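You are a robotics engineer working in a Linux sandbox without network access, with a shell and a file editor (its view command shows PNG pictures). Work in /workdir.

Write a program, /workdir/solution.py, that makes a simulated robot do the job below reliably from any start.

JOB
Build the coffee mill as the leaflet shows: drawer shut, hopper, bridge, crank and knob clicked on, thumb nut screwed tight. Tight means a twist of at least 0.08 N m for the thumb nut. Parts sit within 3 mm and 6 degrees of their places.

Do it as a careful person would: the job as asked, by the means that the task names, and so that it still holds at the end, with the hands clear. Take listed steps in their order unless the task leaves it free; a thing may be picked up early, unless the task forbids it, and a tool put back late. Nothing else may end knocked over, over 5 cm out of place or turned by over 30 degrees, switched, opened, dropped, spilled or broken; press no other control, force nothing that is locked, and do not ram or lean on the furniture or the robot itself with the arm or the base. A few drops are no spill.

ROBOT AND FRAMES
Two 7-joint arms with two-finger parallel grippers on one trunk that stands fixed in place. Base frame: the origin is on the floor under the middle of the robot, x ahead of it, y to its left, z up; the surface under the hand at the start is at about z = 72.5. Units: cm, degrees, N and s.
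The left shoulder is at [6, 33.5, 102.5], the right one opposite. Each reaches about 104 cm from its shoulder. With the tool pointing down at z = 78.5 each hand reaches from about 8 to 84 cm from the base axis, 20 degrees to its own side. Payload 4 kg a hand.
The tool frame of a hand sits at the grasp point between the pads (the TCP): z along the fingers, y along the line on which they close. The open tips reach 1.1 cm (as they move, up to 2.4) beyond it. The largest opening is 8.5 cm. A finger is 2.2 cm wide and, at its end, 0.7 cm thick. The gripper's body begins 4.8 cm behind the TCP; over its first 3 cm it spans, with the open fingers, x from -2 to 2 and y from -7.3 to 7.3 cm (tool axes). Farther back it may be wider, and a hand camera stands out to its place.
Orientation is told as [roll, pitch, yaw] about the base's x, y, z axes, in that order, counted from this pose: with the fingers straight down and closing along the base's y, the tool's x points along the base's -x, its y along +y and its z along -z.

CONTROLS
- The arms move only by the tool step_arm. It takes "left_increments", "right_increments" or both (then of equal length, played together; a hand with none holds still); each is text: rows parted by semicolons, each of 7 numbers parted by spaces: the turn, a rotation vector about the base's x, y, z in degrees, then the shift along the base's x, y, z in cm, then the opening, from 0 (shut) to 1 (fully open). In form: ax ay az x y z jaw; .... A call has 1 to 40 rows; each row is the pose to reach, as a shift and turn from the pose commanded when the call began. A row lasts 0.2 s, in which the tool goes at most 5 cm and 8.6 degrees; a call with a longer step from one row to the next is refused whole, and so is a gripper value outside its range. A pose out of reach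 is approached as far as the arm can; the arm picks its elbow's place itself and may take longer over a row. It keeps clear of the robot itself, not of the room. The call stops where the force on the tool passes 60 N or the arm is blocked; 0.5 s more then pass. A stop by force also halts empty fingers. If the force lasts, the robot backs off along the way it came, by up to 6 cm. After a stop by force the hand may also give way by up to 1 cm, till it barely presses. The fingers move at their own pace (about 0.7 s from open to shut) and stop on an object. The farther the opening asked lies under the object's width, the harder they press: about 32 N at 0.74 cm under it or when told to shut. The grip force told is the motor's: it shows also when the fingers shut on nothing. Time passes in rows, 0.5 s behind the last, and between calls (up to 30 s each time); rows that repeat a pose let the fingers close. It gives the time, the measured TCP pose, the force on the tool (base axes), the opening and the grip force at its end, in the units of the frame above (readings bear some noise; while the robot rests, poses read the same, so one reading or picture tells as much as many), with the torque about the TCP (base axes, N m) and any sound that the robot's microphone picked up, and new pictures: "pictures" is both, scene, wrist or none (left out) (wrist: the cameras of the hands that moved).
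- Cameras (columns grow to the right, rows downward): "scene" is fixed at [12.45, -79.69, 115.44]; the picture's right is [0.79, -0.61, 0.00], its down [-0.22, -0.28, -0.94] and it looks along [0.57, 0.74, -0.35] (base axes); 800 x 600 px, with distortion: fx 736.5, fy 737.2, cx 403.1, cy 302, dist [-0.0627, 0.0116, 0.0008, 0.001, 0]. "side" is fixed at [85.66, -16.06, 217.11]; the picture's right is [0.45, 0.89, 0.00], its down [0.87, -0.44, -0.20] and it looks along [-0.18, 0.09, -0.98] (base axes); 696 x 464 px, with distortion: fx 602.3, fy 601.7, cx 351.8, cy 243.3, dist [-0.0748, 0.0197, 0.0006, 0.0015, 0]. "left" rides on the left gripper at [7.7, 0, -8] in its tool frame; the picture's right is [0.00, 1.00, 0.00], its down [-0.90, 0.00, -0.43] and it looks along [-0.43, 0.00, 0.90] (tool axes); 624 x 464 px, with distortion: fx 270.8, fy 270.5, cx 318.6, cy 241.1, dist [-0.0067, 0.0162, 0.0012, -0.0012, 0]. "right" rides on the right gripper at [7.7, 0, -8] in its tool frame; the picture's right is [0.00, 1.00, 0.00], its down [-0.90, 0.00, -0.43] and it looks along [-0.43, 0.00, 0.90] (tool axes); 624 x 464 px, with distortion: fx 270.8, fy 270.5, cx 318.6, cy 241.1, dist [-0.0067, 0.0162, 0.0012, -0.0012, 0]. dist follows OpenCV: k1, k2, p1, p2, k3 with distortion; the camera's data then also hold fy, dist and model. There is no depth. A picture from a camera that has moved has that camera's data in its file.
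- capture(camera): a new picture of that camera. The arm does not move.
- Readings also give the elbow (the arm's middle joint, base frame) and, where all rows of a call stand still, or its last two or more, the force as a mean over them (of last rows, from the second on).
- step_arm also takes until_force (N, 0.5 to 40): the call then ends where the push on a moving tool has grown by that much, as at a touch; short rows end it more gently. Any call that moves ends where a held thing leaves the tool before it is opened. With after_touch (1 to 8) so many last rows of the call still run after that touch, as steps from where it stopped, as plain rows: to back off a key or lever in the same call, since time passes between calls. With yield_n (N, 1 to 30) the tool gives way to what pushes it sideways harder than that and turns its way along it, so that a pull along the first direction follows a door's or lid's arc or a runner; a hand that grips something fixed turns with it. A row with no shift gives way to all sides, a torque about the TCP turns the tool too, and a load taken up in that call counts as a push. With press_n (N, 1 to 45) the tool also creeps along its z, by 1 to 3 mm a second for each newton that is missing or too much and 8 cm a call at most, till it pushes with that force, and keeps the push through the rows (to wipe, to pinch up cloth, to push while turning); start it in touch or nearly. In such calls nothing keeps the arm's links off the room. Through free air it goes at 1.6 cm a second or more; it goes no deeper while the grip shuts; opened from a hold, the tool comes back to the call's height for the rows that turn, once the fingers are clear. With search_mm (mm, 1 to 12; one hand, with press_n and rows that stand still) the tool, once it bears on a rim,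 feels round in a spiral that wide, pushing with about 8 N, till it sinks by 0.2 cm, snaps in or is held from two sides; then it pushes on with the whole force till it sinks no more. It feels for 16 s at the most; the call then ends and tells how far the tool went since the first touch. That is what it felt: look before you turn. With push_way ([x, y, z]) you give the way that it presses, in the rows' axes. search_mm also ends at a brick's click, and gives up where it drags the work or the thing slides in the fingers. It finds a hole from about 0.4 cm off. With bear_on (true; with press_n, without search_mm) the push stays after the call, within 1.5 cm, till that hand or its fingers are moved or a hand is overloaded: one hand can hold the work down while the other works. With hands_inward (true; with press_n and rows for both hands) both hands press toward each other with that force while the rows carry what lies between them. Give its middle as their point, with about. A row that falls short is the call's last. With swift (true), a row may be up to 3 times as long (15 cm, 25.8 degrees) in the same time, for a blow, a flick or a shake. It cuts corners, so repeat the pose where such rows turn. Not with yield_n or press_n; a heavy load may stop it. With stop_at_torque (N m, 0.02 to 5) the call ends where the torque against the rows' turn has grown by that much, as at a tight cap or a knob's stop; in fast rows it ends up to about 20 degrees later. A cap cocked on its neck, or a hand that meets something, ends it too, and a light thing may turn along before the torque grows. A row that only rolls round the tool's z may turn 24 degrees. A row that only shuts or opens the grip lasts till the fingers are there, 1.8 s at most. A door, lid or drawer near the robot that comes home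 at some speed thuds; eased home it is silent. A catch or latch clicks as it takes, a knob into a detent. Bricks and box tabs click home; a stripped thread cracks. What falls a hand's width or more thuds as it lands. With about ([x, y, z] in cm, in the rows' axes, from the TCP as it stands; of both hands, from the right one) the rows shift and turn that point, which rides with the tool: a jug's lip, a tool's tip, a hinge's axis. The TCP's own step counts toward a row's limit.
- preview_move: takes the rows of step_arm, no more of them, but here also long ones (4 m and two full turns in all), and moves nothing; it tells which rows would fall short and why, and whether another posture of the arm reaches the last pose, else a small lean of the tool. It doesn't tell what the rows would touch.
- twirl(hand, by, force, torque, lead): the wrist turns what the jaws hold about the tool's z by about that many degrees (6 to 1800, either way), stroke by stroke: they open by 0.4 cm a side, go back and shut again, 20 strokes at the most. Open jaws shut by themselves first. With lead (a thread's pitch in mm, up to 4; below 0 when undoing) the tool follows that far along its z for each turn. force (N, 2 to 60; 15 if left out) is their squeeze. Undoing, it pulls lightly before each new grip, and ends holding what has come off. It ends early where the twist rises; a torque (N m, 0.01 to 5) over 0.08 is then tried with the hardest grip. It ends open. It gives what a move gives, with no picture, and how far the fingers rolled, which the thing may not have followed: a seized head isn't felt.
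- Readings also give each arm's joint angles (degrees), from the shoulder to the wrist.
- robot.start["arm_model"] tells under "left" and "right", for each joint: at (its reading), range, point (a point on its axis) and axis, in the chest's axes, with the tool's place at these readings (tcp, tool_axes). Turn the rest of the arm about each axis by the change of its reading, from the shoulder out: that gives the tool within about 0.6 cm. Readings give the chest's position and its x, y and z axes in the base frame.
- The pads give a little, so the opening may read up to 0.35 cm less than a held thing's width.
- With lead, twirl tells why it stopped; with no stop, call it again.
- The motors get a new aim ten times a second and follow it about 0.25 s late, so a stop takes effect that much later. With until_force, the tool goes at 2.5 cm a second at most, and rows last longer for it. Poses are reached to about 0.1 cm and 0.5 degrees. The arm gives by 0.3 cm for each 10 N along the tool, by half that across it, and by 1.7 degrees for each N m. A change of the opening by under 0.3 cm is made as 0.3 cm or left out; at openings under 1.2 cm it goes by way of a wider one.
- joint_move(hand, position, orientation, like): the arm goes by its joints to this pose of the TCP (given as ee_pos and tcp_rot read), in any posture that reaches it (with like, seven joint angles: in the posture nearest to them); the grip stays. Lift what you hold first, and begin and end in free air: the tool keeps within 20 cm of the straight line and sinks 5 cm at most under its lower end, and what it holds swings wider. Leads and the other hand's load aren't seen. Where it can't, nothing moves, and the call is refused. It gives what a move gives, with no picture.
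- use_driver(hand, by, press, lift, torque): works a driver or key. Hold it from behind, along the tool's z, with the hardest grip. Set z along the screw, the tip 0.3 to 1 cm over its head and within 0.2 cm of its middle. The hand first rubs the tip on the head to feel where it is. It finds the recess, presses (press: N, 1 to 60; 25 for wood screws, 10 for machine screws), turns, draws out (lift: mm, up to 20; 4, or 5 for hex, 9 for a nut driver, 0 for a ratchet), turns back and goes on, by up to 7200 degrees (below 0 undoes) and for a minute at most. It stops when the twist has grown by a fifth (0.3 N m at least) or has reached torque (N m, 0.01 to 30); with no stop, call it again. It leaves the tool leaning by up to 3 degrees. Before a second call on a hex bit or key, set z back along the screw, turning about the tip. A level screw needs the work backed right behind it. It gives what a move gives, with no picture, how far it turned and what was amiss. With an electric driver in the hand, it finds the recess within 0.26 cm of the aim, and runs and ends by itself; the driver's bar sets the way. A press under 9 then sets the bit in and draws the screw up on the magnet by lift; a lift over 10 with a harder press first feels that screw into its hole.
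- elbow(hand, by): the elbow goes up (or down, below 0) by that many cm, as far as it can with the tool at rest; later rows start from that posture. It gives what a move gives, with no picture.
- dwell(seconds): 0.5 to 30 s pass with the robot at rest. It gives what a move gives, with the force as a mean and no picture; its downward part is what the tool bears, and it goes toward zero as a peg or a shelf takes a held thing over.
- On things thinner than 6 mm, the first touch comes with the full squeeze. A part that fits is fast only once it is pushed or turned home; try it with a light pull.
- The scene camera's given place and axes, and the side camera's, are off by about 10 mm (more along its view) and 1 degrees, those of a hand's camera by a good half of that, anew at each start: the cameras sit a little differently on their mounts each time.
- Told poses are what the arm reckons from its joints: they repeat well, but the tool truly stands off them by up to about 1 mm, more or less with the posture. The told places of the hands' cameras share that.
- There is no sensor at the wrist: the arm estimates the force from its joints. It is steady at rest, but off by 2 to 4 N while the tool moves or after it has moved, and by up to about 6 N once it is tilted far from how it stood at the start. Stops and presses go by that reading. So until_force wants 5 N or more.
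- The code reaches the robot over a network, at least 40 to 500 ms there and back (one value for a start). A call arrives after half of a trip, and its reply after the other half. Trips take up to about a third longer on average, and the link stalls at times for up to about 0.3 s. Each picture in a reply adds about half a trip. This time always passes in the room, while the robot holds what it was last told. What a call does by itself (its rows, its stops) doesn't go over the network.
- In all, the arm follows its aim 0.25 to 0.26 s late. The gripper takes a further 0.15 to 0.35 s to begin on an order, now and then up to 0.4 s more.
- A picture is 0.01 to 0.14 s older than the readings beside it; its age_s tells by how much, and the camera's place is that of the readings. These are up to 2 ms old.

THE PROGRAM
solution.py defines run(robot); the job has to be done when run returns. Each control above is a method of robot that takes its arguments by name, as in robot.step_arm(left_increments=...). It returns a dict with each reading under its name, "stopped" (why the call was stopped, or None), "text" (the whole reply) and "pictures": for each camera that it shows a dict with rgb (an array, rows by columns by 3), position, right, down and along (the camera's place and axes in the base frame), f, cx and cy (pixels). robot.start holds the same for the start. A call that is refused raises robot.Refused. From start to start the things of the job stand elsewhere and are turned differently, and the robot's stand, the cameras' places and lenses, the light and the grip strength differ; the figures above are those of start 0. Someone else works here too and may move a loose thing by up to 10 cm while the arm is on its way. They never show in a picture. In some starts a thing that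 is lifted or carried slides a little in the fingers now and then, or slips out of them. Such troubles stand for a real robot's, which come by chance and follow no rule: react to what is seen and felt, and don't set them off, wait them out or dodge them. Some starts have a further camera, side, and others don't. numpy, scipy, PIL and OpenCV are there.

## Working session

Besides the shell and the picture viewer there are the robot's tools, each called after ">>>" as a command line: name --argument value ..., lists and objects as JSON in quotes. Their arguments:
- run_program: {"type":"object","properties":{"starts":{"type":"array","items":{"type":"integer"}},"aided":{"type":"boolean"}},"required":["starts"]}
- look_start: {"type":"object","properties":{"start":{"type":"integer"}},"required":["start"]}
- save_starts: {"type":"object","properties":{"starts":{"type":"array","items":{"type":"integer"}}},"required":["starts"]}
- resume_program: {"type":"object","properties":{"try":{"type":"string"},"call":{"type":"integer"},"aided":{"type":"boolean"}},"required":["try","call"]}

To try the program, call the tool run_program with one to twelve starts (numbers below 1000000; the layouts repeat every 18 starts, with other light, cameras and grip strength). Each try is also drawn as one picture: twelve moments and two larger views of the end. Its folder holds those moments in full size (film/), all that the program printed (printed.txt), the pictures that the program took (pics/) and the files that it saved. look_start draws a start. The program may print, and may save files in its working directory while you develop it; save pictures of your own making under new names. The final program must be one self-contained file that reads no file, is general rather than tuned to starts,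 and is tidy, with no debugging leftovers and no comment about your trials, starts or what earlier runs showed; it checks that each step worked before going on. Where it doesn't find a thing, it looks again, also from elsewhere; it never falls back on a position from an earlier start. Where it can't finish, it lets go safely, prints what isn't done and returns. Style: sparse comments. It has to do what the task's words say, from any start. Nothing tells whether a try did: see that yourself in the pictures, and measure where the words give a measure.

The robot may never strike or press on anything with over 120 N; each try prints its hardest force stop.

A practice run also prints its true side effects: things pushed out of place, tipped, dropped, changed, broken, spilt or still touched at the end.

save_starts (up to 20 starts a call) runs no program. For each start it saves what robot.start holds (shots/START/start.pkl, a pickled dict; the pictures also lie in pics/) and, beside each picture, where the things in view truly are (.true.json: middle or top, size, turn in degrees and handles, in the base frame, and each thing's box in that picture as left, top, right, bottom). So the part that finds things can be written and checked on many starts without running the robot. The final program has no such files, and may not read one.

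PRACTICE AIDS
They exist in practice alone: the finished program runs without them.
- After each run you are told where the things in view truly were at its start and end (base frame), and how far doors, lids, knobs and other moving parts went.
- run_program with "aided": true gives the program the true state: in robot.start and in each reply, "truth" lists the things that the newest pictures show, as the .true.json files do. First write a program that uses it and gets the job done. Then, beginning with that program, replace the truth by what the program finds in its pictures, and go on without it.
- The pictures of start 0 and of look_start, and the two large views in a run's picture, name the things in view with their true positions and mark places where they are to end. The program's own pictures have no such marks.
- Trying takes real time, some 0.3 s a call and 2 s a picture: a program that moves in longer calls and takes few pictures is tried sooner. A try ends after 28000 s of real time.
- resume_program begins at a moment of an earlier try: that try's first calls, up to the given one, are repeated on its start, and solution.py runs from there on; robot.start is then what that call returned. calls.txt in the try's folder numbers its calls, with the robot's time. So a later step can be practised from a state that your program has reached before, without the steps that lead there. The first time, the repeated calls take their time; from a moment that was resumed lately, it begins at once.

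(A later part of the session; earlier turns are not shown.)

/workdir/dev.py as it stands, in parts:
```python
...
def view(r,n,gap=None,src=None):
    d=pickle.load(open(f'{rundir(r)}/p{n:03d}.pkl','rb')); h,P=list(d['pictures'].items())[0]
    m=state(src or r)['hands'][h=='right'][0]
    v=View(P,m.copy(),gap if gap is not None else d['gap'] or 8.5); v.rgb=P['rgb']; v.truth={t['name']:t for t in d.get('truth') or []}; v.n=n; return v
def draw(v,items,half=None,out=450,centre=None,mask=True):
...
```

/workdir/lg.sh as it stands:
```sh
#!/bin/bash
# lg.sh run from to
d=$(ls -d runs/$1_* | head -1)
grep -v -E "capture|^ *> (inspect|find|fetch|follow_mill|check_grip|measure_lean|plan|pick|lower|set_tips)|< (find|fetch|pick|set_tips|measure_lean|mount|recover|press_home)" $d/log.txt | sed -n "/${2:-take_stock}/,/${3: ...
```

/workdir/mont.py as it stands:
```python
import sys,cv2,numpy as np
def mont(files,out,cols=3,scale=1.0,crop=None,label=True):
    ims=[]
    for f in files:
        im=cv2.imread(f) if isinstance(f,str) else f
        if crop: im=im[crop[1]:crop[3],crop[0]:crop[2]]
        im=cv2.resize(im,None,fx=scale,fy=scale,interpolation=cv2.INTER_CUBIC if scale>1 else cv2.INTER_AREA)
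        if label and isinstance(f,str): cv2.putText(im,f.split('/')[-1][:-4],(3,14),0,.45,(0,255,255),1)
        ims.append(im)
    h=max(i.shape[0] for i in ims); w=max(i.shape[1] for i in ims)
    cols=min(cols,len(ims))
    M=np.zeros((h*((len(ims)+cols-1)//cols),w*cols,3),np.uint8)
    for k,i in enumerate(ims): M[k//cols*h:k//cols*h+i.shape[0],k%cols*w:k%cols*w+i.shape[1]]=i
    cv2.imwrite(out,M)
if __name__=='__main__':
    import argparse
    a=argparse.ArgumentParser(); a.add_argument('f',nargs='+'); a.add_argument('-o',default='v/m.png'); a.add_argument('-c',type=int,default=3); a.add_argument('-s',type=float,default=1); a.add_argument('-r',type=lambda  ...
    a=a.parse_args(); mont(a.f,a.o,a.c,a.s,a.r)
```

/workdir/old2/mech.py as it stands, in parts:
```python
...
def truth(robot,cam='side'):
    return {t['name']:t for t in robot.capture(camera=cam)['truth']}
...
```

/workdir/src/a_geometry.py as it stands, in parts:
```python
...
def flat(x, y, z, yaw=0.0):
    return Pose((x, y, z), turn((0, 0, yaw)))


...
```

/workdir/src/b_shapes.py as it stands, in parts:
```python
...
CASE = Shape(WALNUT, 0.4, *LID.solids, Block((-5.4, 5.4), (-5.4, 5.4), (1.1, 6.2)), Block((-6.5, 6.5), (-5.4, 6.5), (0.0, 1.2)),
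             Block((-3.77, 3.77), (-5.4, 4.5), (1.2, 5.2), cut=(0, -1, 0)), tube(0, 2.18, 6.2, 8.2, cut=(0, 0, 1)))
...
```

```bash
cd /workdir && cat src/f_*.py
```

```text
from e_robot import *


# ---------------------------------------------------------------- the job

SURE = 0.45
WHOLE_TABLE = grid(np.arange(30, 90, 10), np.arange(-55, 60, 10))


class Job:
    def __init__(self, robot):
        self.link = Link(robot)
        self.parts = make_parts()
        self.case, self.drawer, self.ring, self.spindle, self.hopper, self.bridge, self.collar, self.crank, self.nut, self.knob = self.parts
        self.scene = Scene(self.parts)
        self.left, self.right = self.hands = [Hand(self.link, name, self.scene) for name in ("left", "right")]
        self.mill, self.done = [self.case], []
        self.chance, self.boldness = np.random.default_rng(0), 0.0

    def other(self, hand):
        return self.right if hand is self.left else self.left

    def use(self, hand):
        self.other(hand).park()
        return hand

    def nearer(self, point):
        return self.left if point[1] > self.case.pose.p[1] / 2 else self.right

    # ------------------------------------------------------------ looking

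    def overview(self):
        views = []
        for hand in sorted(self.hands, key=lambda h: h.parked):
            self.use(hand)
            for x, y in ((42, 36), (58, 36), (60, 12), (42, 12)):
                hand.travel(tool_pose((x, hand.side * y, TABLE + 25.5)))
                views.append(hand.look())
        return views

    def take_stock(self):
        views = self.overview()
        for thing in self.parts + self.scene.boards:
            thing.pose = None
        for thing in [self.case] + self.scene.boards:
            found = self.scene.detect(thing, views, WHOLE_TABLE[(WHOLE_TABLE[:, 0] > 35) & (np.abs(WHOLE_TABLE[:, 1]) < 40)], thing.rests[:1])
            if not found:
                raise Trouble("the case and the boards were not all seen")
            thing.pose = flat(*found[0][0].p[:2], TABLE, found[0][0].yaw)
        close = self.calibrate(views)
        self.find_front(views + close)
        for thing in self.scene.boards:
            thing.pose = fit(thing.shape, thing.pose, views, LEVEL)
        for part in sorted(self.parts[1:], key=lambda p: -p.shape.radius):
            tiles = WHOLE_TABLE[part.side * (WHOLE_TABLE[:, 1] - self.case.pose.p[1]) > -2]
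            found = self.scene.detect(part, views, tiles, part.rests[:1], TABLE + 0.5 * (part is self.spindle))
            part.pose = found[0][0] if found else None
            if part is self.spindle and part.pose:
                self.scene.socket.pose = flat(*part.pose.p[:2], TABLE + 1.0)

    def calibrate(self, far):
        """Corrects both cameras' mounts from views of the case's lid."""
        seen = []
        for hand in sorted(self.hands, key=lambda h: h.parked):
            views = self.use(hand).survey(self.case.pose @ (0, 0, 8.2), 18, ((2, 0, -22), (0, 0, 0), (6, 90, 0), (0, 90, 22), (0, 180, 0)))
            before, pose = hand.mount.copy(), self.case.pose
            pose = fit(LID, pose, views, LEVEL, (24, 16, 10, 6, 4, 3), calibrate=True)
            pose = fit(LID, pose, views + [view for view in far if view.mount is hand.mount], LEVEL, (12, 8, 5, 3, 2, 2, 1.5, 1.5), calibrate=True)
            if len(views) < 4 or match(LID, pose, views) < 0.45:
                hand.mount[:] = before
                raise Trouble("the case is not where it was seen")
            self.case.pose = pose
            seen += views
        return seen

    def find_front(self, views):
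        """Turns the case's pose so that its front is the face with the brass label, or else a face that was not seen."""
        def evidence(pose):
            facing = [view for view in views if unit(view.told.p - pose @ LABEL.mean(0)) @ pose.R[:, 1] < -0.2]
            contrasts = np.array([(view.tint_at(pose @ LABEL) - view.tint_at(pose @ BESIDE_LABEL)) @ (0, -1, 1) for view in facing])
            return np.nansum(np.minimum(contrasts, 0.8) - 0.25) / (len(facing) + 1)

        self.case.pose = max((self.case.pose @ spin(angle) for angle in self.case.spins(90)), key=evidence)

    def follow_mill(self, views, trust=1.0):
        """Measures the case anew, and moves what is on it along. Returns how far that was."""
        old = self.case.pose
        views = self.scene.open_views(views, old @ (0, 0, 6), [self.case] + [hand.load for hand in self.hands])
        pose = fit(LID, flat(*old.p[:2], TABLE, old.yaw), views, LEVEL, (8, 5, 3, 2, 1.5))
        if match(LID, pose, views) < 0.35:
            starts = search(LID, [pose @ spin(a) for a in span(45, 5)], grid(span(12, 0.5), span(12, 0.5), [0]), views, 4, 5, 1.5)
            pose, score = best_fit(LID, [pose] + starts, views, LEVEL)
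            if score < 0.35:
                raise Trouble("the mill is not where it was")
        shift, twist = pose.p - old.p, wrap(pose.yaw - old.yaw, 90)
        trust = trust if norm(shift) < 0.4 and abs(twist) < 2.5 else 1
        self.case.pose = flat(*(old.p + trust * shift)[:2], TABLE, old.yaw + trust * twist)
        for part in self.mill[1:]:
            part.pose = self.case.pose @ old.inv() @ part.pose
        return norm(shift) + abs(twist) / 8

    def inspect(self, hand, part, guess):
        middle = guess @ part.shape.middle
        views = self.scene.open_views(hand.survey(middle, 14 + 1.2 * part.shape.radius), middle, [part, self.scene.socket])
        fits = [self.scene.refine(part, guess, views)]
        if guess is not part.pose or fits[0][1] < SURE:
            fits += self.scene.other_rests(part, fits[0][0], views)
        return max(fits, key=lambda found: found[1])

    def guesses(self, part):
        """Places to look for the part: where it was, then round there, then all over the table."""
        if part.pose:
            part.last = part.middle
            yield part.pose
        if part.last is not None:
            centre = np.array([*np.clip(part.last[:2], (30, -55), (80, 55)), TABLE])
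            views = self.use(self.nearer(centre)).survey(centre, 33, ((0, 15, 12), (0, 105, 0), (0, 195, 12)))
            for pose, _ in self.scene.detect(part, views, centre[:2] + grid(span(20, 10), span(20, 10)), part.rests)[:2]:
                yield pose
        views = self.overview()
        for pose, _ in self.scene.detect(part, views, WHOLE_TABLE, part.rests)[:4]:
            yield pose

    def find(self, part):
        best = None, 0.3
        for guess in self.guesses(part):
            try:
                found = self.inspect(self.use(self.nearer(guess @ part.shape.middle)), part, guess)
            except Trouble:
                continue
            best = max(best, found, key=lambda item: item[1])
            if best[1] > SURE:
                break
        part.pose = best[0]
        if not part.pose:
            raise Trouble(f"the {part.name} was not found")

    # ------------------------------------------------------------ picking up and setting down

    def ranked(self, options):
        return sorted(options, key=lambda option: option[0] + self.boldness * self.chance.random())

    def place_for(self, hand, part, hold, grip, places):
        """The easiest of the places for that grip, with its cost. A place is a cost and the part's poses on the way there."""
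        best = np.inf, None
        for cost, poses in self.ranked(places):
            tools = [pose @ grip for pose in poses]
            if cost < best[0] and all(hand.room(tool, gap, [part]) > 0 for tool in tools for gap in (hold.width, min(OPEN, hold.width + 1.2))):
                cost += hand.arm.strain(*tools) + 0.3 * self.scene.exposure(tools[0] @ hand_points(hold.width)[0])
                best = min(best, (cost + self.boldness * self.chance.random(), poses[0]), key=lambda option: option[0])
        return best

    def plan(self, hand, part, places):
        """The easiest hold, grip and place that work together, or None."""
        best = np.inf, None
        grips = [(cost + (180 - tilt) / 30, hold, grip) for cost, hold, grip in part.grips() if (tilt := (part.pose @ grip).tilt) > 85]
        for cost, hold, grip in self.ranked(grips):
            tool = part.pose @ grip
            if cost > best[0] - 1.2:
                break
            if hand.room(tool, hold.width, [part]) <= 0 or any(hand.room(tool.backed(d), hold.opening) <= 0 for d in (0, 1, 2, 4, 6)):
                continue
            cost += hand.arm.strain(tool, tool.backed(5)) + 0.3 * self.scene.exposure(tool @ hand_points(hold.opening)[0])
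            cost += 2 * max(0, 0.6 - hand.room(tool.backed(1), hold.opening, [part]))
            if cost < best[0] - 0.4:
                extra, place = self.place_for(hand, part, hold, grip, places(part, hold, grip))
                best = min(best, (cost + extra, (hand, part, hold, grip, place)), key=lambda option: option[0])
        return best[1]

    def seat_places(self, part, hold, grip):
        outs = hold.drop + part.slack, part.entry + 1.5
        return [(hold.drop, [self.seat(part, out) @ spin(angle) for out in outs]) for angle in part.spins(20)]

    def rest_places(self, part, hold, grip):
        """On a free spot, as nearly upright as the grip allows."""
        spot, lean = Pose(self.scene.free_ground(part)), unit(swing(grip.R[:, 2], -UP))
        return [(tilt / 5, [spot @ spin(angle) @ part.lying(lean * tilt)]) for tilt, angle in grid(np.arange(0, 106, 15), np.arange(0, 360, 30))]

    def pick(self, hand, part, hold, grip):
        tool = part.pose @ grip
        self.use(hand).travel(hand.free_spot(tool, -tool.R[:, 2], hold.opening, 5), hold.opening)
        views = self.scene.open_views([hand.look()], part.middle, [part, self.scene.socket])
        again = fit(part.shape, part.pose, views, LEVEL)
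        if match(part.shape, again, views) < 0.2 or norm(again @ part.shape.middle - part.middle) > 0.6:
            raise Trouble(f"the {part.name} has moved")
        hand.run(line(hand.aim, tool.backed(1), 1.2) + line(tool.backed(1), tool, 0.35), until_force=8)
        if norm(hand.at.p - tool.p) > 0.35:
            raise Trouble(f"the fingers met something on the way to the {part.name}")
        hand.grip(0)
        if abs(hand.gap - hold.width) > min(0.45, 0.7 * hold.width):
            raise Trouble(f"the fingers did not get hold of the {part.name}")
        hand.load, hand.hold, hand.held = part, hold, grip.inv()
        hand.withdraw(UP, 0.7)

    def put_down(self, hand, pose):
        tool = pose @ hand.held.inv()
        hand.travel(hand.free_spot(tool, UP, hand.gap))
        hand.go(tool.raised(-0.05), 0.3, until_force=7)
        hand.release()

    def check_grip(self, hand, views):
        """Measures how the load lies in the fingers."""
        shape, views, pivot = hand.load.shape, [view.in_tool() for view in views], (0, 0, tip_reach(hand.gap) - 0.6)
        held = fit(shape, hand.held, views, GRIPPED, (4, 3, 2, 1.5), pivot)
        slid = search(shape, [hand.held.turned((0, a, 0), pivot) for a in span(24, 2)], grid(span(1, 0.1), [0], span(1.2, 0.1)), views, 2, 3, 0.2)
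        other, score = best_fit(shape, [held] + slid, views, GRIPPED, pivot)
        if score < 0.18:
            raise Trouble(f"the {hand.load.name} has shifted in the fingers")
        hand.held = other if score > match(shape, held, views) + 0.08 else held

    # ------------------------------------------------------------ the case

    def bench_cost(self, pose):
        """How poor a place this is for building, with the case's front to the robot."""
        scene, boards = self.scene, self.scene.boards
        foot = pose @ grid(span(6.5, 1.3), span(6.5, 1.3), [0.5])
        lane = pose @ grid(span(4.5, 1.5), np.arange(-20, -6, 1.5), [2.5])
        from_boards = scene.clearance(foot, [thing for thing in scene.things if thing not in boards]).min()
        from_parts = scene.clearance(np.concatenate([foot, lane]), [self.case, *boards]).min()
        if from_boards < 0.3 or from_parts < 1.0:
            return np.inf
        strain = max(hand.arm.strain(tool_pose(pose @ (0, 0, 23), 70 * hand.side)) for hand in self.hands)
        astray = max(0, abs(pose.p[0] - np.mean([board.pose.p[0] for board in boards]) - 2) - 3)
        return 2 * strain + 0.25 * astray + 0.3 * max(0, 1.5 - from_boards) + 0.2 * max(0, 7 - from_parts) + abs(wrap(pose.yaw + 90)) / 40

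    def place_case(self):
        case, centre = self.case, np.mean([board.pose.p for board in self.scene.boards], 0)
        spots = [flat(x, y, TABLE, -90) for x, y in centre[:2] + grid(np.arange(-7.5, 10, 1.5), span(9, 1.5))]
        bench = min(spots, key=self.bench_cost)
        for _ in range(4):
            hand = self.use(self.left if case.pose.p[1] > 0 else self.right)
            views = hand.survey(case.pose @ (0, 0, 8.2), 18, ((2, 0, -22), (0, 90, 0), (0, 180, 0)))
            self.follow_mill(views)
            if abs(wrap(case.pose.yaw + 90)) < 12:
                self.find_front(views)
            if abs(wrap(case.pose.yaw + 90)) < 12 and self.bench_cost(case.pose) <= self.bench_cost(bench) + 0.6:
                return
            plan = self.plan(hand, case, lambda *_: [(0, [bench])]) or self.plan(self.other(hand), case, lambda *_: [(0, [bench])])
            if not plan:
                raise Trouble("the case cannot be taken")
            self.pick(*plan[:4])
            self.put_down(plan[0], bench)
        raise Trouble("the case does not stand right")

    # ------------------------------------------------------------ fitting parts

    def seat(self, part, out=0.0):
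        """Where the part belongs, or that far out from there."""
        pose = self.case.pose @ Pose(part.seat + np.multiply(part.way, out))
        if part in (self.nut, self.knob):
            return flat(*(self.crank.pose @ (part.seat[0], 0, 1.2))[:2], pose.p[2], pose.yaw)
        if part in (self.collar, self.crank) or part is self.bridge and out > 1:
            axis = self.spindle.pose @ (0, 0, min(11, pose.p[2] + 0.5 - self.spindle.pose.p[2]))
            return flat(*axis[:2], pose.p[2], pose.yaw)
        return pose

    def lower(self, hand, part, angle):
        """Brings the held part to its seat, feeling for the way where it catches."""
        def tool(out):
            return self.seat(part, out) @ spin(angle) @ hand.held.inv()

        def out_now():
            return (self.seat(part).inv() @ hand.at @ hand.held).p @ part.way

        end = 4.5 if part is self.drawer else hand.hold.drop - 0.15
        enough = part.slack + hand.hold.drop + 0.4 * (part is self.ring)
        hand.go(tool(part.entry + 0.4), 0.6)
        for _ in range(3):
            rows = [hand.aim]
            for out in [1.8, 0.9, end] if part is self.bridge else [end]:
                if end <= out < out_now():
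                    rows += line(rows[-1], tool(out), 0.4 if part is self.drawer else 0.2)
            hand.run(rows, until_force=7)
            before = out_now()
            if before < enough or part in (self.drawer, self.knob):
                break
            hand.play([hand.aim] * 3, press_n=9, search_mm=4, push_way=[0, 0, -1])
            if not enough < out_now() < before - 0.15:
                break
        return out_now() < enough

    def insert(self, hand, part, angle):
        def above():
            return self.seat(part, part.entry + 1.5) @ spin(angle) @ hand.held.inv()

        for _ in range(4):
            hand.travel(hand.free_spot(above().moved(np.array([0, 9 * hand.side, 0])), UP, hand.gap, 0))
            views = [hand.look()]
            hand.travel(above())
            views.append(hand.look())
            self.check_grip(hand, views)
            views = [view.without([(part.shape, view.tool @ hand.held)]) for view in views]
            if self.follow_mill(views, 0.5 * (part is not self.drawer and hand.at.tilt > 140)) > 1:
                continue
            if self.lower(hand, part, angle):
                hand.release()
                return self.mill.append(part)
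            hand.go(above(), 0.6)
        raise Trouble(f"the {part.name} does not go in")

    def fetch(self, part):
        """Puts the part on the mill; one that lies badly is first set down in a better way."""
        for _ in range(4):
            self.find(part)
            hands = self.nearer(part.middle), self.other(self.nearer(part.middle))
            plans = ((self.plan(hand, part, places), places) for places in (self.seat_places, self.rest_places) for hand in hands)
            plan, places = next((item for item in plans if item[0]), (None, None))
            if not plan:
                break
            hand, *_, place = plan
            self.pick(*plan[:4])
            if places == self.seat_places:
                self.insert(hand, part, place.yaw - self.seat(part).yaw)
                return hand
            self.put_down(hand, place)
            part.pose, part.last = None, part.middle
        raise Trouble(f"the {part.name} cannot be taken as it lies")

    def set_tips(self, hand, point, gap, yaws):
        """Brings the finger tips straight down to the point."""
        tools = [tool_pose(point + UP * tip_reach(gap), yaw) for yaw in yaws]
        tool = min(tools, key=lambda t: hand.arm.strain(t) + norm(turn_of(t.R @ hand.aim.R.T)) / 200 + 9 * (hand.room(t.raised(0.3), gap) < 0))
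        hand.travel(hand.free_spot(tool, UP, gap), gap)
        hand.go(tool, 0.6, until_force=8)

    def press_home(self, hand, part):
        gap, height = part.snap
        self.set_tips(hand, part.pose @ (0, 0, height) + UP * 0.4, gap, part.pose.yaw + np.arange(0, 360, 180 if part.period else 15))
        for force in (18, 28, 38):
            if not self.link.clicks:
                hand.play([hand.aim] * 7, press_n=force)
        hand.withdraw()
        if not self.link.clicks:
            self.mill.remove(part)
            raise Trouble(f"the {part.name} has not clicked")

    def shut_drawer(self, hand):
        tips = self.drawer.pose @ (0, -2.9 - 1.1 - 0.8, 1.2)
        self.set_tips(hand, tips, 0.0, self.case.pose.yaw + np.array([90, 270]))
        home = self.case.pose @ (0, self.drawer.seat[1] - 2.9 - 1.1 + 0.25, 0)
        hand.go(Pose((*home[:2], hand.aim.p[2]), hand.aim.R), 0.3, until_force=12)
        hand.go(hand.aim.moved(-1.5 * self.case.pose.R[:, 1]), 1.0)
        self.drawer.pose = self.seat(self.drawer)
        hand.withdraw()

    def screw_nut(self):
        """The right hand bars the crank while the left one turns the nut."""
        self.measure(self.use(self.left), self.crank)
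        self.left.park()
        bar = (flat(*self.crank.pose.p, self.crank.pose.yaw) @ spin(90) @ tool_pose((-2.1, -7.6, 0), 0, (60, 0, 0))).backed(tip_reach(0))
        self.right.travel(bar.backed(4), 0.0)
        self.right.go(bar, 1.0, until_force=8)
        self.set_tips(self.left, np.array([*self.nut.pose.p[:2], self.seat(self.nut).p[2] + 0.7]), 3.6, [60])
        for _ in range(5):
            reply = self.left.read(self.link("twirl", hand="left", by=720, force=15, torque=0.15, lead=1.0))
            tight = "torque" in (reply["stopped"] or "")
            if tight:
                break
        self.left.aim, self.left.jaw = self.left.at, self.left.gap
        self.left.withdraw()
        self.right.go(self.right.aim.moved(-0.5 * self.crank.pose.R[:, 1]).backed(4), 1.0)
        if not tight:
            raise Trouble("the nut is not tight")

    def measure(self, hand, part):
        """Looks at the mill and tells how far the part is from its seat; infinite if it is not there."""
        angles = ((0, 0, -20), (0, 40, -10)) if part is self.drawer else ((0, 15, 0), (0, 115, 0))
        views = hand.survey(self.seat(part) @ (0, 0, part.shape.high[2]), 19, angles)
        self.follow_mill(views)
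        if part in (self.spindle, self.hopper, self.bridge, self.collar):
            self.spindle.pose, score = self.measure_lean(views)
        if part is not self.spindle:
            shape = {self.drawer: DRAWER.piece(1, -3, 0), self.ring: RING.piece(2, 1.9, 4)}.get(part, part.shape)
            views = [view.without([(LID, self.case.pose)] * (part is self.drawer)) for view in views]
            seat, outs = self.seat(part), np.outer(np.arange(0, part.slack + 0.3, 0.1), self.case.pose.R @ part.way)
            starts = search(shape, [seat @ spin(a) for a in {self.crank: span(180, 2), self.bridge: span(20, 2)}.get(part, [0])], outs, views, 2, 3, 0.3)
            part.pose, score = best_fit(shape, starts + [seat], views, SLIDING if part is self.drawer else SEATED)
        askew = part.pose.tilt > 10 or part is self.bridge and abs(wrap(part.pose.yaw - self.case.pose.yaw, 180)) > 6
        return norm(part.pose.p - self.seat(part).p) if score > 0.28 and not askew else np.inf

    def measure_lean(self, views):
        foot = self.case.pose @ Pose(self.spindle.seat)
        shape = TIP if self.bridge in self.mill else SHAFT
        most = 1.5 if self.bridge in self.mill else 6
        leaning = [foot.turned((a, b, 0), foot.p) for a, b in grid(span(most, most / 4), span(most, most / 4))]
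        starts = search(shape, leaning, np.zeros((1, 3)), views, 2, 3, 0.2)
        return best_fit(shape, [foot] + starts, views, (0.01, 0.01, 0.01, 3, 3, 0.1), foot.p)

    def mount(self, part):
        hand = self.use(self.fetch(part) if part not in self.mill else self.left if part.side > 0 else self.right)
        if self.measure(hand, part) > part.slack + 0.1 and not self.link.clicks:
            self.mill.remove(part)
            raise Trouble(f"the {part.name} is not in its place")
        if part is self.drawer:
            self.shut_drawer(hand)
        elif part is self.nut:
            self.screw_nut()
        elif part.snap and not self.link.clicks:
            self.press_home(hand, part)
        else:
            return
        if self.measure(self.use(hand), part) > 0.25 and not part.snap:
            raise Trouble(f"the {part.name} is not home")
        if part is self.nut:
            self.measure(hand, self.crank)

    # ------------------------------------------------------------ the whole

    def recover(self):
        for hand in self.hands:
            part = hand.load
            if part:
                place = part.pose
                if part.middle[2] > TABLE + 7.5:
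                    place = self.place_for(hand, part, hand.hold, hand.held.inv(), self.rest_places(part, hand.hold, hand.held.inv()))[1] or place
                self.put_down(hand, place)
            elif not hand.parked and hand.room(hand.aim) < 1.0:
                hand.grip(min(OPEN, hand.gap + 1.5))
                hand.withdraw()

    def persist(self, step, *args, tries=7):
        for attempt in range(tries):
            self.boldness = 0.4 * attempt
            try:
                self.recover()
                step(*args)
                return True
            except Trouble as trouble:
                print(f"Trouble: {trouble}.")
        return False

    def build(self):
        if self.persist(self.take_stock, tries=3) and self.persist(self.place_case):
            for part in [part for part in self.parts[1:] if part not in self.done]:
                self.link.clicks = 0
                if not self.persist(self.mount, part):
                    break
                self.done.append(part)
        for hand in self.hands:
            hand.park()
        missing = [part.name for part in self.parts[1:] if part not in self.done]
        print("Not done: " + ", ".join(missing) if missing else "The coffee mill is built.")


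def run(robot):
    Job(robot).build()
```

```bash
cd /workdir && ./lg.sh 031 "STATE drawer" | head -90; cat sm.py show.py
```

```text
STATE drawer at call 69
> mount drawer
 #70 right 3 [54.36 -6.28 101.53] [0.2 -21.9 -0.1] F [-0.7 0.7 0.0] gap 8.51 
 #71 joint_move right [36.0 -41.97 105.51] [-0.1 0.0 -70.1] F [-0.3 0.3 1.2] gap 8.51 
 #72 left 9 [49.67 14.05 88.38] [0.0 -0.2 14.9] F [-1.7 0.0 -0.5] gap 8.51 
 #74 left 17 [53.65 13.12 88.39] [-0.1 0.1 135.1] F [-1.3 0.7 0.1] gap 8.51 
 best_fit <49.26 16.60 73.24 y-122.3 t0.3> 0.65
 < inspect [<49.26 16.60 73.30 y-122.4 t0.0> 0.65] pose <49.31 16.49 73.23 y-122.3 t0.4>
 < plan [left drawer H7.4 <0.00 1.60 2.70 y0.0 t180.0> <48.79 -6.26 73.70 y-89.8 t0.0>] pose <49.26 16.60 73.30 y-122.4 t0.0>
 #76 left 3 [50.62 15.74 80.95] [0.0 -0.1 147.7] F [0.1 -0.7 -0.4] gap 8.51 
 #78 left 7 [('uf' 8)] [50.6 15.67 75.94] [0.0 0.2 147.6] F [-0.2 0.4 0.8] gap 8.51 
 #79 left 1 [50.61 15.67 75.99] [0.0 0.2 147.6] F [-0.8 0.5 0.6] gap 7.39 
 #80 left 3 [50.6 15.67 77.48] [0.0 0.2 147.6] F [-0.9 0.0 -0.9] gap 7.39 
 > insert left drawer 0.00
 #81 left 8 [44.32 2.62 77.33] [-0.1 0.2 179.9] F [-1.7 0.1 -1.0] gap 7.39 
 #83 left 5 [44.41 -6.27 76.38] [0.1 0.2 -179.6] F [-1.8 -0.4 -0.8] gap 7.39 
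 best_fit <-1.73 0.02 2.85 y61.7 t179.7> 0.45
 < check_grip CG drawer moved [-0.12 0.01 0.16] turned [-0.07 -0.29 -0.0] ERR [-0.05 0.08 -0.15] tilt 0/0 NOM [0.07 0.09 0.01] tilt 0/0
 best_fit <49.53 -2.19 72.50 y-125.2 t0.0> 0.07
 ! follow_mill: the mill is not where it was
 ! insert: the mill is not where it was
 ! fetch: the mill is not where it was
! mount: the mill is not where it was
> recover
 > put_down left <49.26 16.60 73.30 y-122.4 t0.0>
 #85 left 15 [50.75 15.63 77.62] [0.0 0.1 147.5] F [-1.5 0.1 -0.6] gap 7.39 
 #86 left 6 [('uf' 7)] [50.77 15.64 76.06] [0.0 0.1 147.5] F [-0.5 0.7 0.2] gap 7.39 
 #87 left 1 [50.76 15.64 76.07] [0.0 0.1 147.5] F [-0.5 0.7 0.6] gap 8.48 
 #88 left 3 [50.66 15.64 80.08] [0.0 0.1 147.5] F [-0.5 -0.1 -1.4] gap 8.48 
 < put_down
> mount drawer
 #89 left 4 [53.62 13.16 88.42] [-0.1 -0.4 134.9] F [-0.9 1.8 -0.3] gap 8.48 
 #91 left 16 [49.72 14.32 88.39] [0.1 0.4 15.2] F [-1.4 0.9 0.2] gap 8.48 
 best_fit <49.41 16.61 73.26 y-122.6 t0.2> 0.62
 < inspect [<49.41 16.61 73.30 y-122.6 t0.0> 0.62] pose <49.32 16.60 73.25 y-122.4 t0.2>
 < plan [left drawer H7.4 <0.00 1.60 2.70 y0.0 t180.0> <48.79 -6.26 73.70 y-89.8 t0.0>] pose <49.41 16.61 73.30 y-122.6 t0.0>
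 #93 left 18 [50.82 15.7 80.96] [0.0 -0.1 147.4] F [-2.0 -0.1 0.5] gap 8.48 
 #95 left 7 [('uf' 8)] [50.74 15.67 75.99] [0.0 -0.2 147.3] F [-1.4 0.5 0.2] gap 8.48 
 #96 left 1 [50.74 15.68 76.01] [0.0 -0.2 147.3] F [-1.8 0.5 0.1] gap 7.39 
 #97 left 3 [50.7 15.7 77.49] [0.0 -0.2 147.3] F [-1.0 0.2 -1.8] gap 7.39 
 > insert left drawer 0.00
 #98 left 8 [44.36 2.7 77.4] [0.2 0.1 -180.0] F [-0.7 0.9 -1.5] gap 7.39 
 #100 left 5 [44.3 -6.38 76.26] [0.2 0.1 180.0] F [-0.4 1.2 -0.6] gap 7.39 
 best_fit <-1.67 0.02 2.83 y-42.5 t180.0> 0.27
 < check_grip CG drawer moved [-0.04 -0.02 0.09] turned [-0.03 0.4 0.0] ERR [-0.08 0.12 0.18] tilt 0/3 NOM [-0.03 0.1 0.28] tilt 0/3
 best_fit <47.54 -1.73 72.50 y-50.0 t0.0> 0.07
 ! follow_mill: the mill is not where it was
 ! insert: the mill is not where it was
 ! fetch: the mill is not where it was
! mount: the mill is not where it was
> recover
 > put_down left <49.41 16.61 73.30 y-122.6 t0.0>
 #102 left 15 [50.9 15.67 77.6] [-0.2 -0.5 147.6] F [-2.1 0.4 -0.7] gap 7.39 
 #103 left 6 [('uf' 7)] [50.88 15.73 76.6] [-0.2 -0.2 147.6] F [-0.2 -0.7 -0.8] gap 7.39 STOP stopped in row 6 (left hand): the force on the tool changed by as much as was asked; the command
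 #104 left 1 [50.88 15.71 76.58] [-0.2 -0.3 147.5] F [-0.3 -0.6 -0.6] gap 8.48 
 #105 left 3 [50.86 15.65 80.58] [-0.2 -0.2 147.5] F [0.0 1.0 -0.8] gap 8.48 
 < put_down
> mount drawer
 #106 left 4 [53.77 13.24 88.98] [-0.2 -0.4 134.9] F [-1.6 0.3 -0.1] gap 8.48 
 #108 left 16 [49.95 14.36 88.97] [0.1 0.4 14.8] F [-0.1 0.1 -0.1] gap 8.48 
 best_fit <49.48 16.71 73.24 y-122.6 t0.3> 0.67
 < inspect [<49.47 16.71 73.30 y-122.6 t0.0> 0.67] pose <49.51 16.68 73.83 y-122.1 t0.3>
 < plan [left drawer H7.4 <0.00 1.60 2.70 y0.0 t180.0> <48.79 -6.26 73.70 y-89.8 t0.0>] pose <49.47 16.71 73.30 y-122.6 t0.0>
 #110 left 18 [50.86 15.76 80.98] [-0.1 -0.4 147.3] F [-0.1 0.6 0.9] gap 8.48 
 #112 left 7 [('uf' 8)] [50.82 15.81 75.99] [0.4 0.0 147.2] F [-1.9 0.7 -0.2] gap 8.48 
 #113 left 1 [50.81 15.79 76.01] [0.4 0.1 147.2] F [-1.6 0.6 -0.3] gap 7.39 
 #114 left 3 [50.77 15.82 77.52] [0.4 0.0 147.2] F [-1.3 0.2 -1.8] gap 7.39 
 > insert left drawer 0.00
 #115 left 8 [44.36 2.7 77.37] [0.3 0.4 -179.9] F [-1.4 0.5 -0.2] gap 7.39 
 #117 left 5 [44.4 -6.37 76.38] [0.1 0.0 -179.9] F [-1.8 0.8 -0.7] gap 7.39 
 best_fit <-1.69 0.01 2.86 y-137.7 t179.6> 0.44
 < check_grip CG drawer moved [-0.07 -0.01 0.14] turned [0.33 0.26 0.0] ERR [0.01 0.14 -0.14] tilt 0/0 NOM [0.08 0.13 0.0] tilt 0/0
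 best_fit <52.25 -1.72 72.50 y-90.0 t0.0> 0.12
 ! follow_mill: the mill is not where it was
 ! insert: the mill is not where it was
 ! fetch: the mill is not where it was
! mount: the mill is not where it was
> recover
 > put_down left <49.47 16.71 73.30 y-122.6 t0.0>
 #119 left 15 [50.85 15.79 77.62] [0.4 -0.3 147.5] F [-2.2 -0.1 -1.4] gap 7.39 
 #120 left 6 [('uf' 7)] [50.85 15.78 76.05] [0.4 -0.2 147.5] F [-1.5 0.2 -0.4] gap 7.39 
 #121 left 1 [50.92 15.75 76.07] [0.4 -0.3 147.5] F [-0.5 0.9 -0.3] gap 8.48 
 #122 left 3 [50.92 15.73 80.06] [0.4 -0.2 147.5] F [-0.7 0.0 -0.1] gap 8.48 
 < put_down
> mount drawer
 #123 left 4 [53.72 13.34 88.5] [0.0 -0.2 135.4] F [-1.1 0.6 -0.7] gap 8.48 
 #125 left 17 [49.89 14.36 88.36] [0.2 0.2 14.9] F [-1.9 0.8 -0.1] gap 8.48 
 best_fit <49.61 16.69 73.21 y-122.6 t0.4> 0.65
 < inspect [<49.59 16.70 73.30 y-122.6 t0.0> 0.65] pose <49.44 16.73 73.23 y-122.3 t0.1>
 < plan [left drawer H7.4 <0.00 1.60 2.70 y0.0 t180.0> <48.79 -6.26 73.70 y-89.8 t0.0>] pose <49.59 16.70 73.30 y-122.6 t0.0>
import sys,re,glob
for r in sys.argv[1:]:
    if not r.isdigit(): continue
    d=glob.glob(f'/workdir/runs/{int(r):03d}_*')[0]
    print('==',d.split('/')[-1])
    n=0; last=''
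    for l in open(d+'/log.txt'):
        l=l.strip()
        m=re.match(r'#(\d+)',l)
        if m: n=int(m.group(1))
        short=re.sub(r' cpu [\d.]+','',l).replace(', ',' ')
        if l.startswith('!') and l.split(':',1)[1]!=last: print(' ',n,short); last=l.split(':',1)[1]
        elif l.startswith('> mount'): last=''
        elif l.startswith('< lower False'): print(' ',n,'lower False')
        elif 'Traceback' in l or 'Error' in l or 'REFUSED' in l: print(' ',n,short[:200])
        elif 'search_mm' in l or 'thud' in l or 'crack' in l or 'passed' in l: print(' ',re.sub(r'\[.*gap','',short)[:150])
        elif l.startswith('< check_grip'):
            v=[float(x) for x in re.findall(r'-?\d+\.\d+',l)]
            if 'v' in sys.argv or max(map(abs,v[:3]))>0.25 or max(map(abs,v[3:6]))>5 or len(v)>9 and max(map(abs,v[6:9]))>0.25: print(' ',n,short[14:])
        elif l.startswith('< measure ') or l.startswith('< find '):
            if 'v' in sys.argv or l.startswith('< measure inf'): print(' ',n,short)
from dev import *
r=sys.argv[1]; ims=[]
for n in sys.argv[2:]:
    im=np.array(view(r,int(n)).rgb)[:,:,::-1].copy(); cv2.putText(im,n,(5,20),0,0.7,(0,255,255),2); ims.append(im)
mont(ims,'v/m.png',3 if len(ims)!=4 else 2)
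```

View /workdir/start0/pics/000_scene.png

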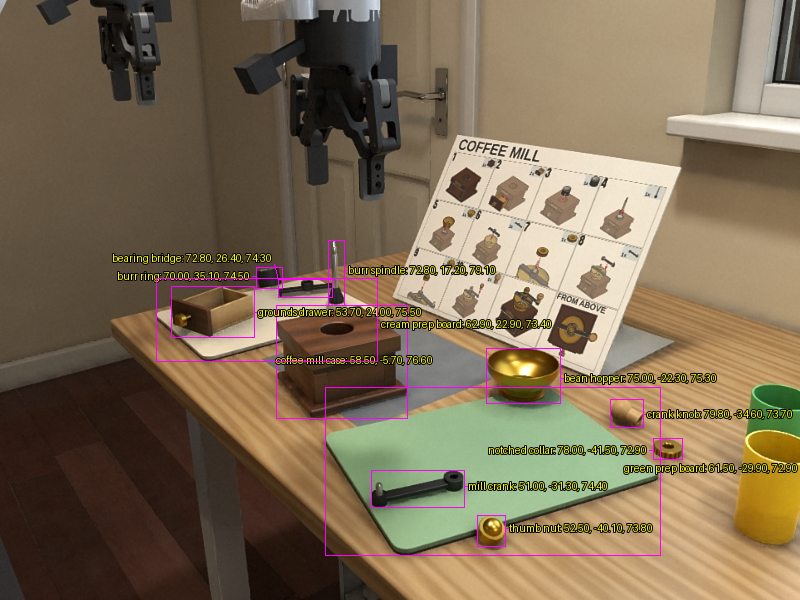

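```bash
cd /workdir && python show.py 031 82 84 72 75 >/dev/null; ls runs/031_start27 | head -80 | tr '\n' ' '; ./lg.sh 031 "take_stock" "STATE drawer" | tail -40
```

```text
calls.txt film film.png log.txt p004.pkl p006.pkl p008.pkl p010.pkl p014.pkl p016.pkl p018.pkl p020.pkl p022.pkl p024.pkl p026.pkl p028.pkl p030.pkl p034.pkl p036.pkl p038.pkl p040.pkl p042.pkl p046.pkl p048.pkl p050.pkl p054.pkl p065.pkl p067.pkl p069.pkl p073.pkl p075.pkl p077.pkl p082.pkl p084.pkl p090.pkl p092.pkl p094.pkl p099.pkl p101.pkl p107.pkl p109.pkl p111.pkl p116.pkl p118.pkl p124.pkl p126.pkl p128.pkl p133.pkl p135.pkl p141.pkl p143.pkl p145.pkl p150.pkl p152.pkl p158.pkl p160.pkl p162.pkl p167.pkl p169.pkl p175.pkl p177.pkl p179.pkl p184.pkl p186.pkl pics printed.txt solution.py state_drawer.pkl  #29 right 13 [56.87 -9.64 88.89] [0.1 -0.3 179.7] F [1.0 0.3 -0.6] gap 8.51 
 #31 right 3 [56.82 -9.64 101.58] [0.0 -0.2 179.7] F [0.9 1.1 -0.5] gap 8.51 
 #32 joint_move right [35.99 -42.01 105.49] [0.0 -0.1 -69.9] F [0.1 1.0 -0.3] gap 8.51 
 #33 left 14 [52.24 -8.51 89.58] [-0.3 -22.0 0.3] F [-0.9 0.9 0.5] gap 8.51 
 #35 left 4 [56.83 -8.56 88.88] [-0.1 0.1 -0.1] F [-1.1 0.2 -0.6] gap 8.51 
 #37 left 13 [56.84 -11.11 94.44] [-0.1 -0.3 90.1] F [-1.6 0.6 -1.7] gap 8.51 
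 #39 left 4 [56.94 -5.44 88.31] [-0.2 22.1 89.9] F [-1.0 0.5 -0.5] gap 8.51 
 #41 left 13 [56.88 -8.57 88.88] [0.2 0.2 -179.9] F [-2.0 -0.1 0.1] gap 8.51 
 < calibrate [V22 V24 V26 V28 V30..] case <56.75 -8.29 72.50 y13.2 t0.0> mounts [0.73 -0.41 1.72 -0.01 0.11 0.21] [0.01 0.06 -0.7 -0.24 0.36 0.24]
< take_stock case<56.75 -8.29 72.50 y13.2 t0.0> drawer<49.31 16.49 73.23 y-122.3 t0.4> ring<60.37 29.00 72.53 y-2.4 t5.2> spindle<69.81 8.52 73.29 y6.0 t0.4> hopper<70.72 -27.63 73.15 y9.9 t
> recover
> place_case
 #43 left 3 [56.88 -8.52 101.36] [0.2 0.0 180.0] F [-1.6 0.8 -0.5] gap 8.51 
 #44 joint_move left [36.04 42.01 105.5] [0.2 0.1 70.1] F [-0.5 1.1 -1.0] gap 8.51 
 #45 right 11 [52.03 -8.25 89.68] [-0.1 -21.9 -0.1] F [-1.2 0.1 -0.3] gap 8.51 
 #47 right 13 [56.63 -8.23 88.95] [0.1 -0.1 -90.0] F [0.1 1.2 0.0] gap 8.51 
 #49 right 13 [56.8 -8.26 88.99] [-0.2 -0.1 179.8] F [0.5 1.0 -1.0] gap 8.51 
 < follow_mill 0.21 case <56.86 -8.43 72.50 y13.4 t0.0>
 < plan [right case H4.0 <0.00 -4.05 8.75 y0.0 t180.0> <59.21 -6.24 72.50 y-90.0 t0.0>] pose <56.86 -8.43 72.50 y13.4 t0.0>
 #51 right 1 [56.79 -8.27 88.98] [-0.2 -0.1 179.9] F [0.7 1.0 -1.1] gap 6.24 
 #52 right 21 [57.7 -12.38 86.24] [0.3 0.0 13.5] F [0.0 0.9 0.2] gap 6.19 
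 #53 right 1 [57.7 -12.39 86.25] [0.4 0.0 13.7] F [0.1 0.8 0.2] gap 6.19 
 #55 right 7 [('uf' 8)] [57.65 -12.32 81.25] [-0.3 0.1 13.3] F [-0.7 1.0 0.6] gap 6.24 
 #56 right 1 [57.64 -12.32 81.24] [-0.2 0.1 13.2] F [-2.2 3.7 0.5] gap 4.17 
 #57 right 3 [57.69 -12.39 82.7] [-0.5 0.2 13.2] F [1.2 0.9 -6.9] gap 4.17 
 > put_down right <59.21 -6.24 72.50 y-90.0 t0.0>
 #58 right 21 [56.03 -8.66 83.54] [-0.1 -0.3 168.3] F [0.6 0.3 -7.6] gap 4.17 
 #59 right 14 [55.04 -6.23 82.73] [-0.2 -0.1 -90.4] F [-0.2 -0.4 -6.4] gap 4.17 
 #60 right 6 [('uf' 7)] [54.99 -6.2 81.28] [-0.1 0.0 -90.5] F [0.0 1.2 -4.8] gap 4.17 
 #61 right 1 [55.0 -6.19 81.18] [-0.1 0.0 -90.0] F [-0.4 2.2 0.9] gap 5.24 
 #62 right 2 [55.01 -6.22 84.21] [-0.1 0.1 -90.0] F [-0.3 1.3 0.2] gap 5.24 
 < put_down
 #63 right 1 [54.98 -6.21 84.21] [-0.1 0.1 -90.0] F [-0.3 1.4 -0.7] gap 8.51 
 #64 right 13 [59.03 -6.21 88.95] [-0.2 -0.1 179.8] F [-0.1 1.5 -0.3] gap 8.51 
 #66 right 13 [59.09 -6.17 88.92] [0.2 0.1 -90.0] F [0.0 1.1 0.0] gap 8.51 
 #68 right 13 [54.31 -6.29 89.74] [0.1 -21.9 0.0] F [-0.7 -0.2 -1.9] gap 8.51 
 < follow_mill 0.17 case <59.05 -6.22 72.50 y-89.8 t0.0>
< place_case
> recover
STATE drawer at call 69Traceback (most recent call last):
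  File "/workdir/show.py", line 4, in <module>
    im=np.array(view(r,int(n)).rgb)[:,:,::-1].copy(); cv2.putText(im,n,(5,20),0,0.7,(0,255,255),2); ims.append(im)
                ~~~~^^^^^^^^^^
  File "/workdir/dev.py", line 11, in view
    d=pickle.load(open(f'{rundir(r)}/p{n:03d}.pkl','rb')); h,P=list(d['pictures'].items())[0]
                  ~~~~^^^^^^^^^^^^^^^^^^^^^^^^^^^^^^^^^^
FileNotFoundError: [Errno 2] No such file or directory: '/workdir/runs/031_start27/p072.pkl'
```

```bash
cd /workdir && python show.py 031 82 84 69 65
```

```text
(no output)
```

View /workdir/v/m.png

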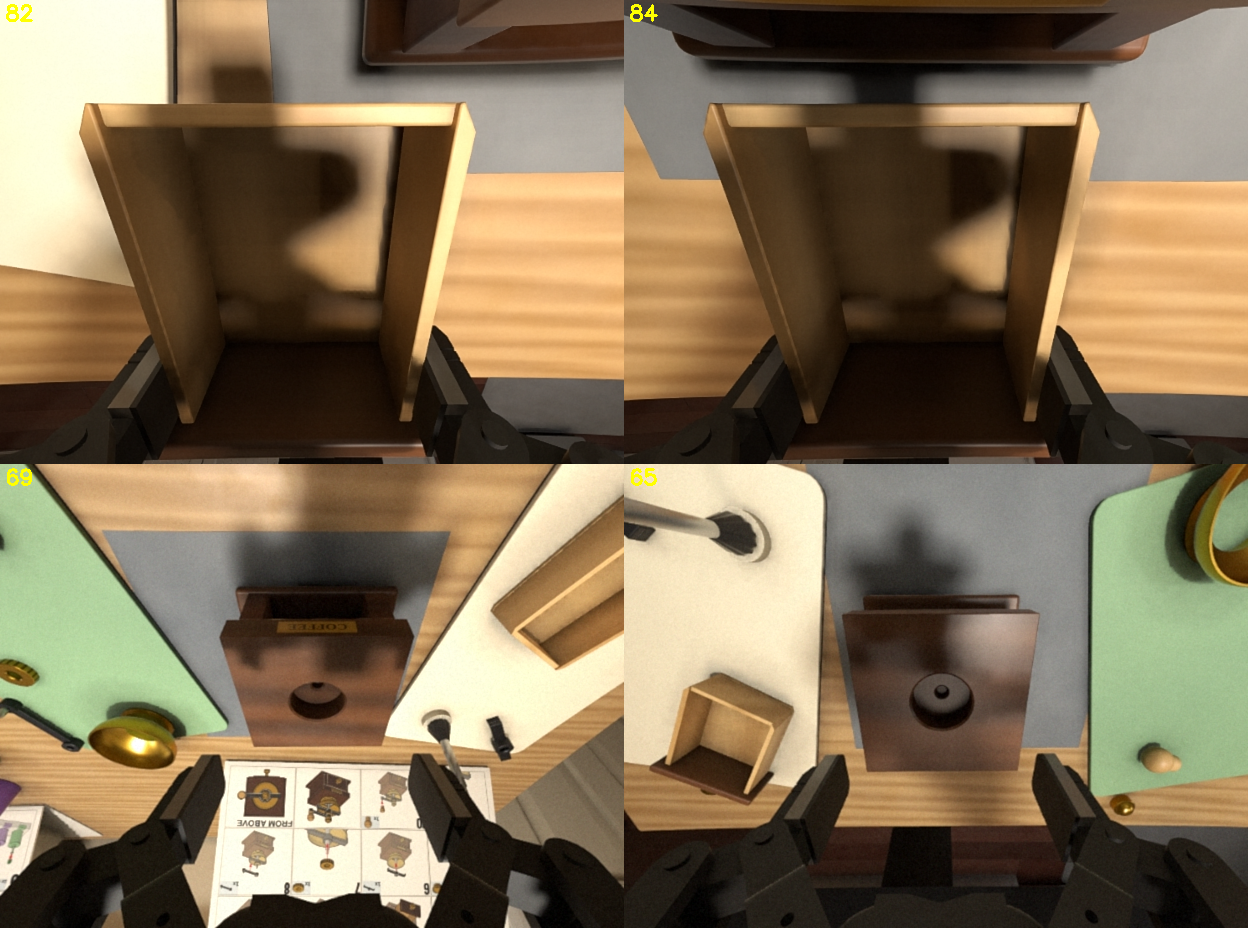

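```bash
cd /workdir && cat > t.py <<'E'
from dev import *
v=view(31,84); print(v.truth.get('coffee mill case')); v2=view(31,69); print(v2.truth.get('coffee mill case'))
case=flat(59.05,-6.22,72.5,-89.8)
ims=[draw(view(31,n),[(CASE,case)],half=h,out=624,centre=case@(0,-5,2)) for n,h in ((84,300),(82,300),(69,130),(67,130))]
mont(ims,'v/m.png',2)
E
python t.py
```

```text
{'name': 'coffee mill case', 'centre': [59.2, -6.2, 76.6], 'size': [13.2, 12.6, 8.2], 'yaw': -90.0, 'tilt': 0, 'foot_top_z': [72.5, 80.7]}
{'name': 'coffee mill case', 'centre': [59.2, -6.2, 76.6], 'size': [13.2, 12.6, 8.2], 'yaw': -90.0, 'tilt': 0, 'foot_top_z': [72.5, 80.7]}
```

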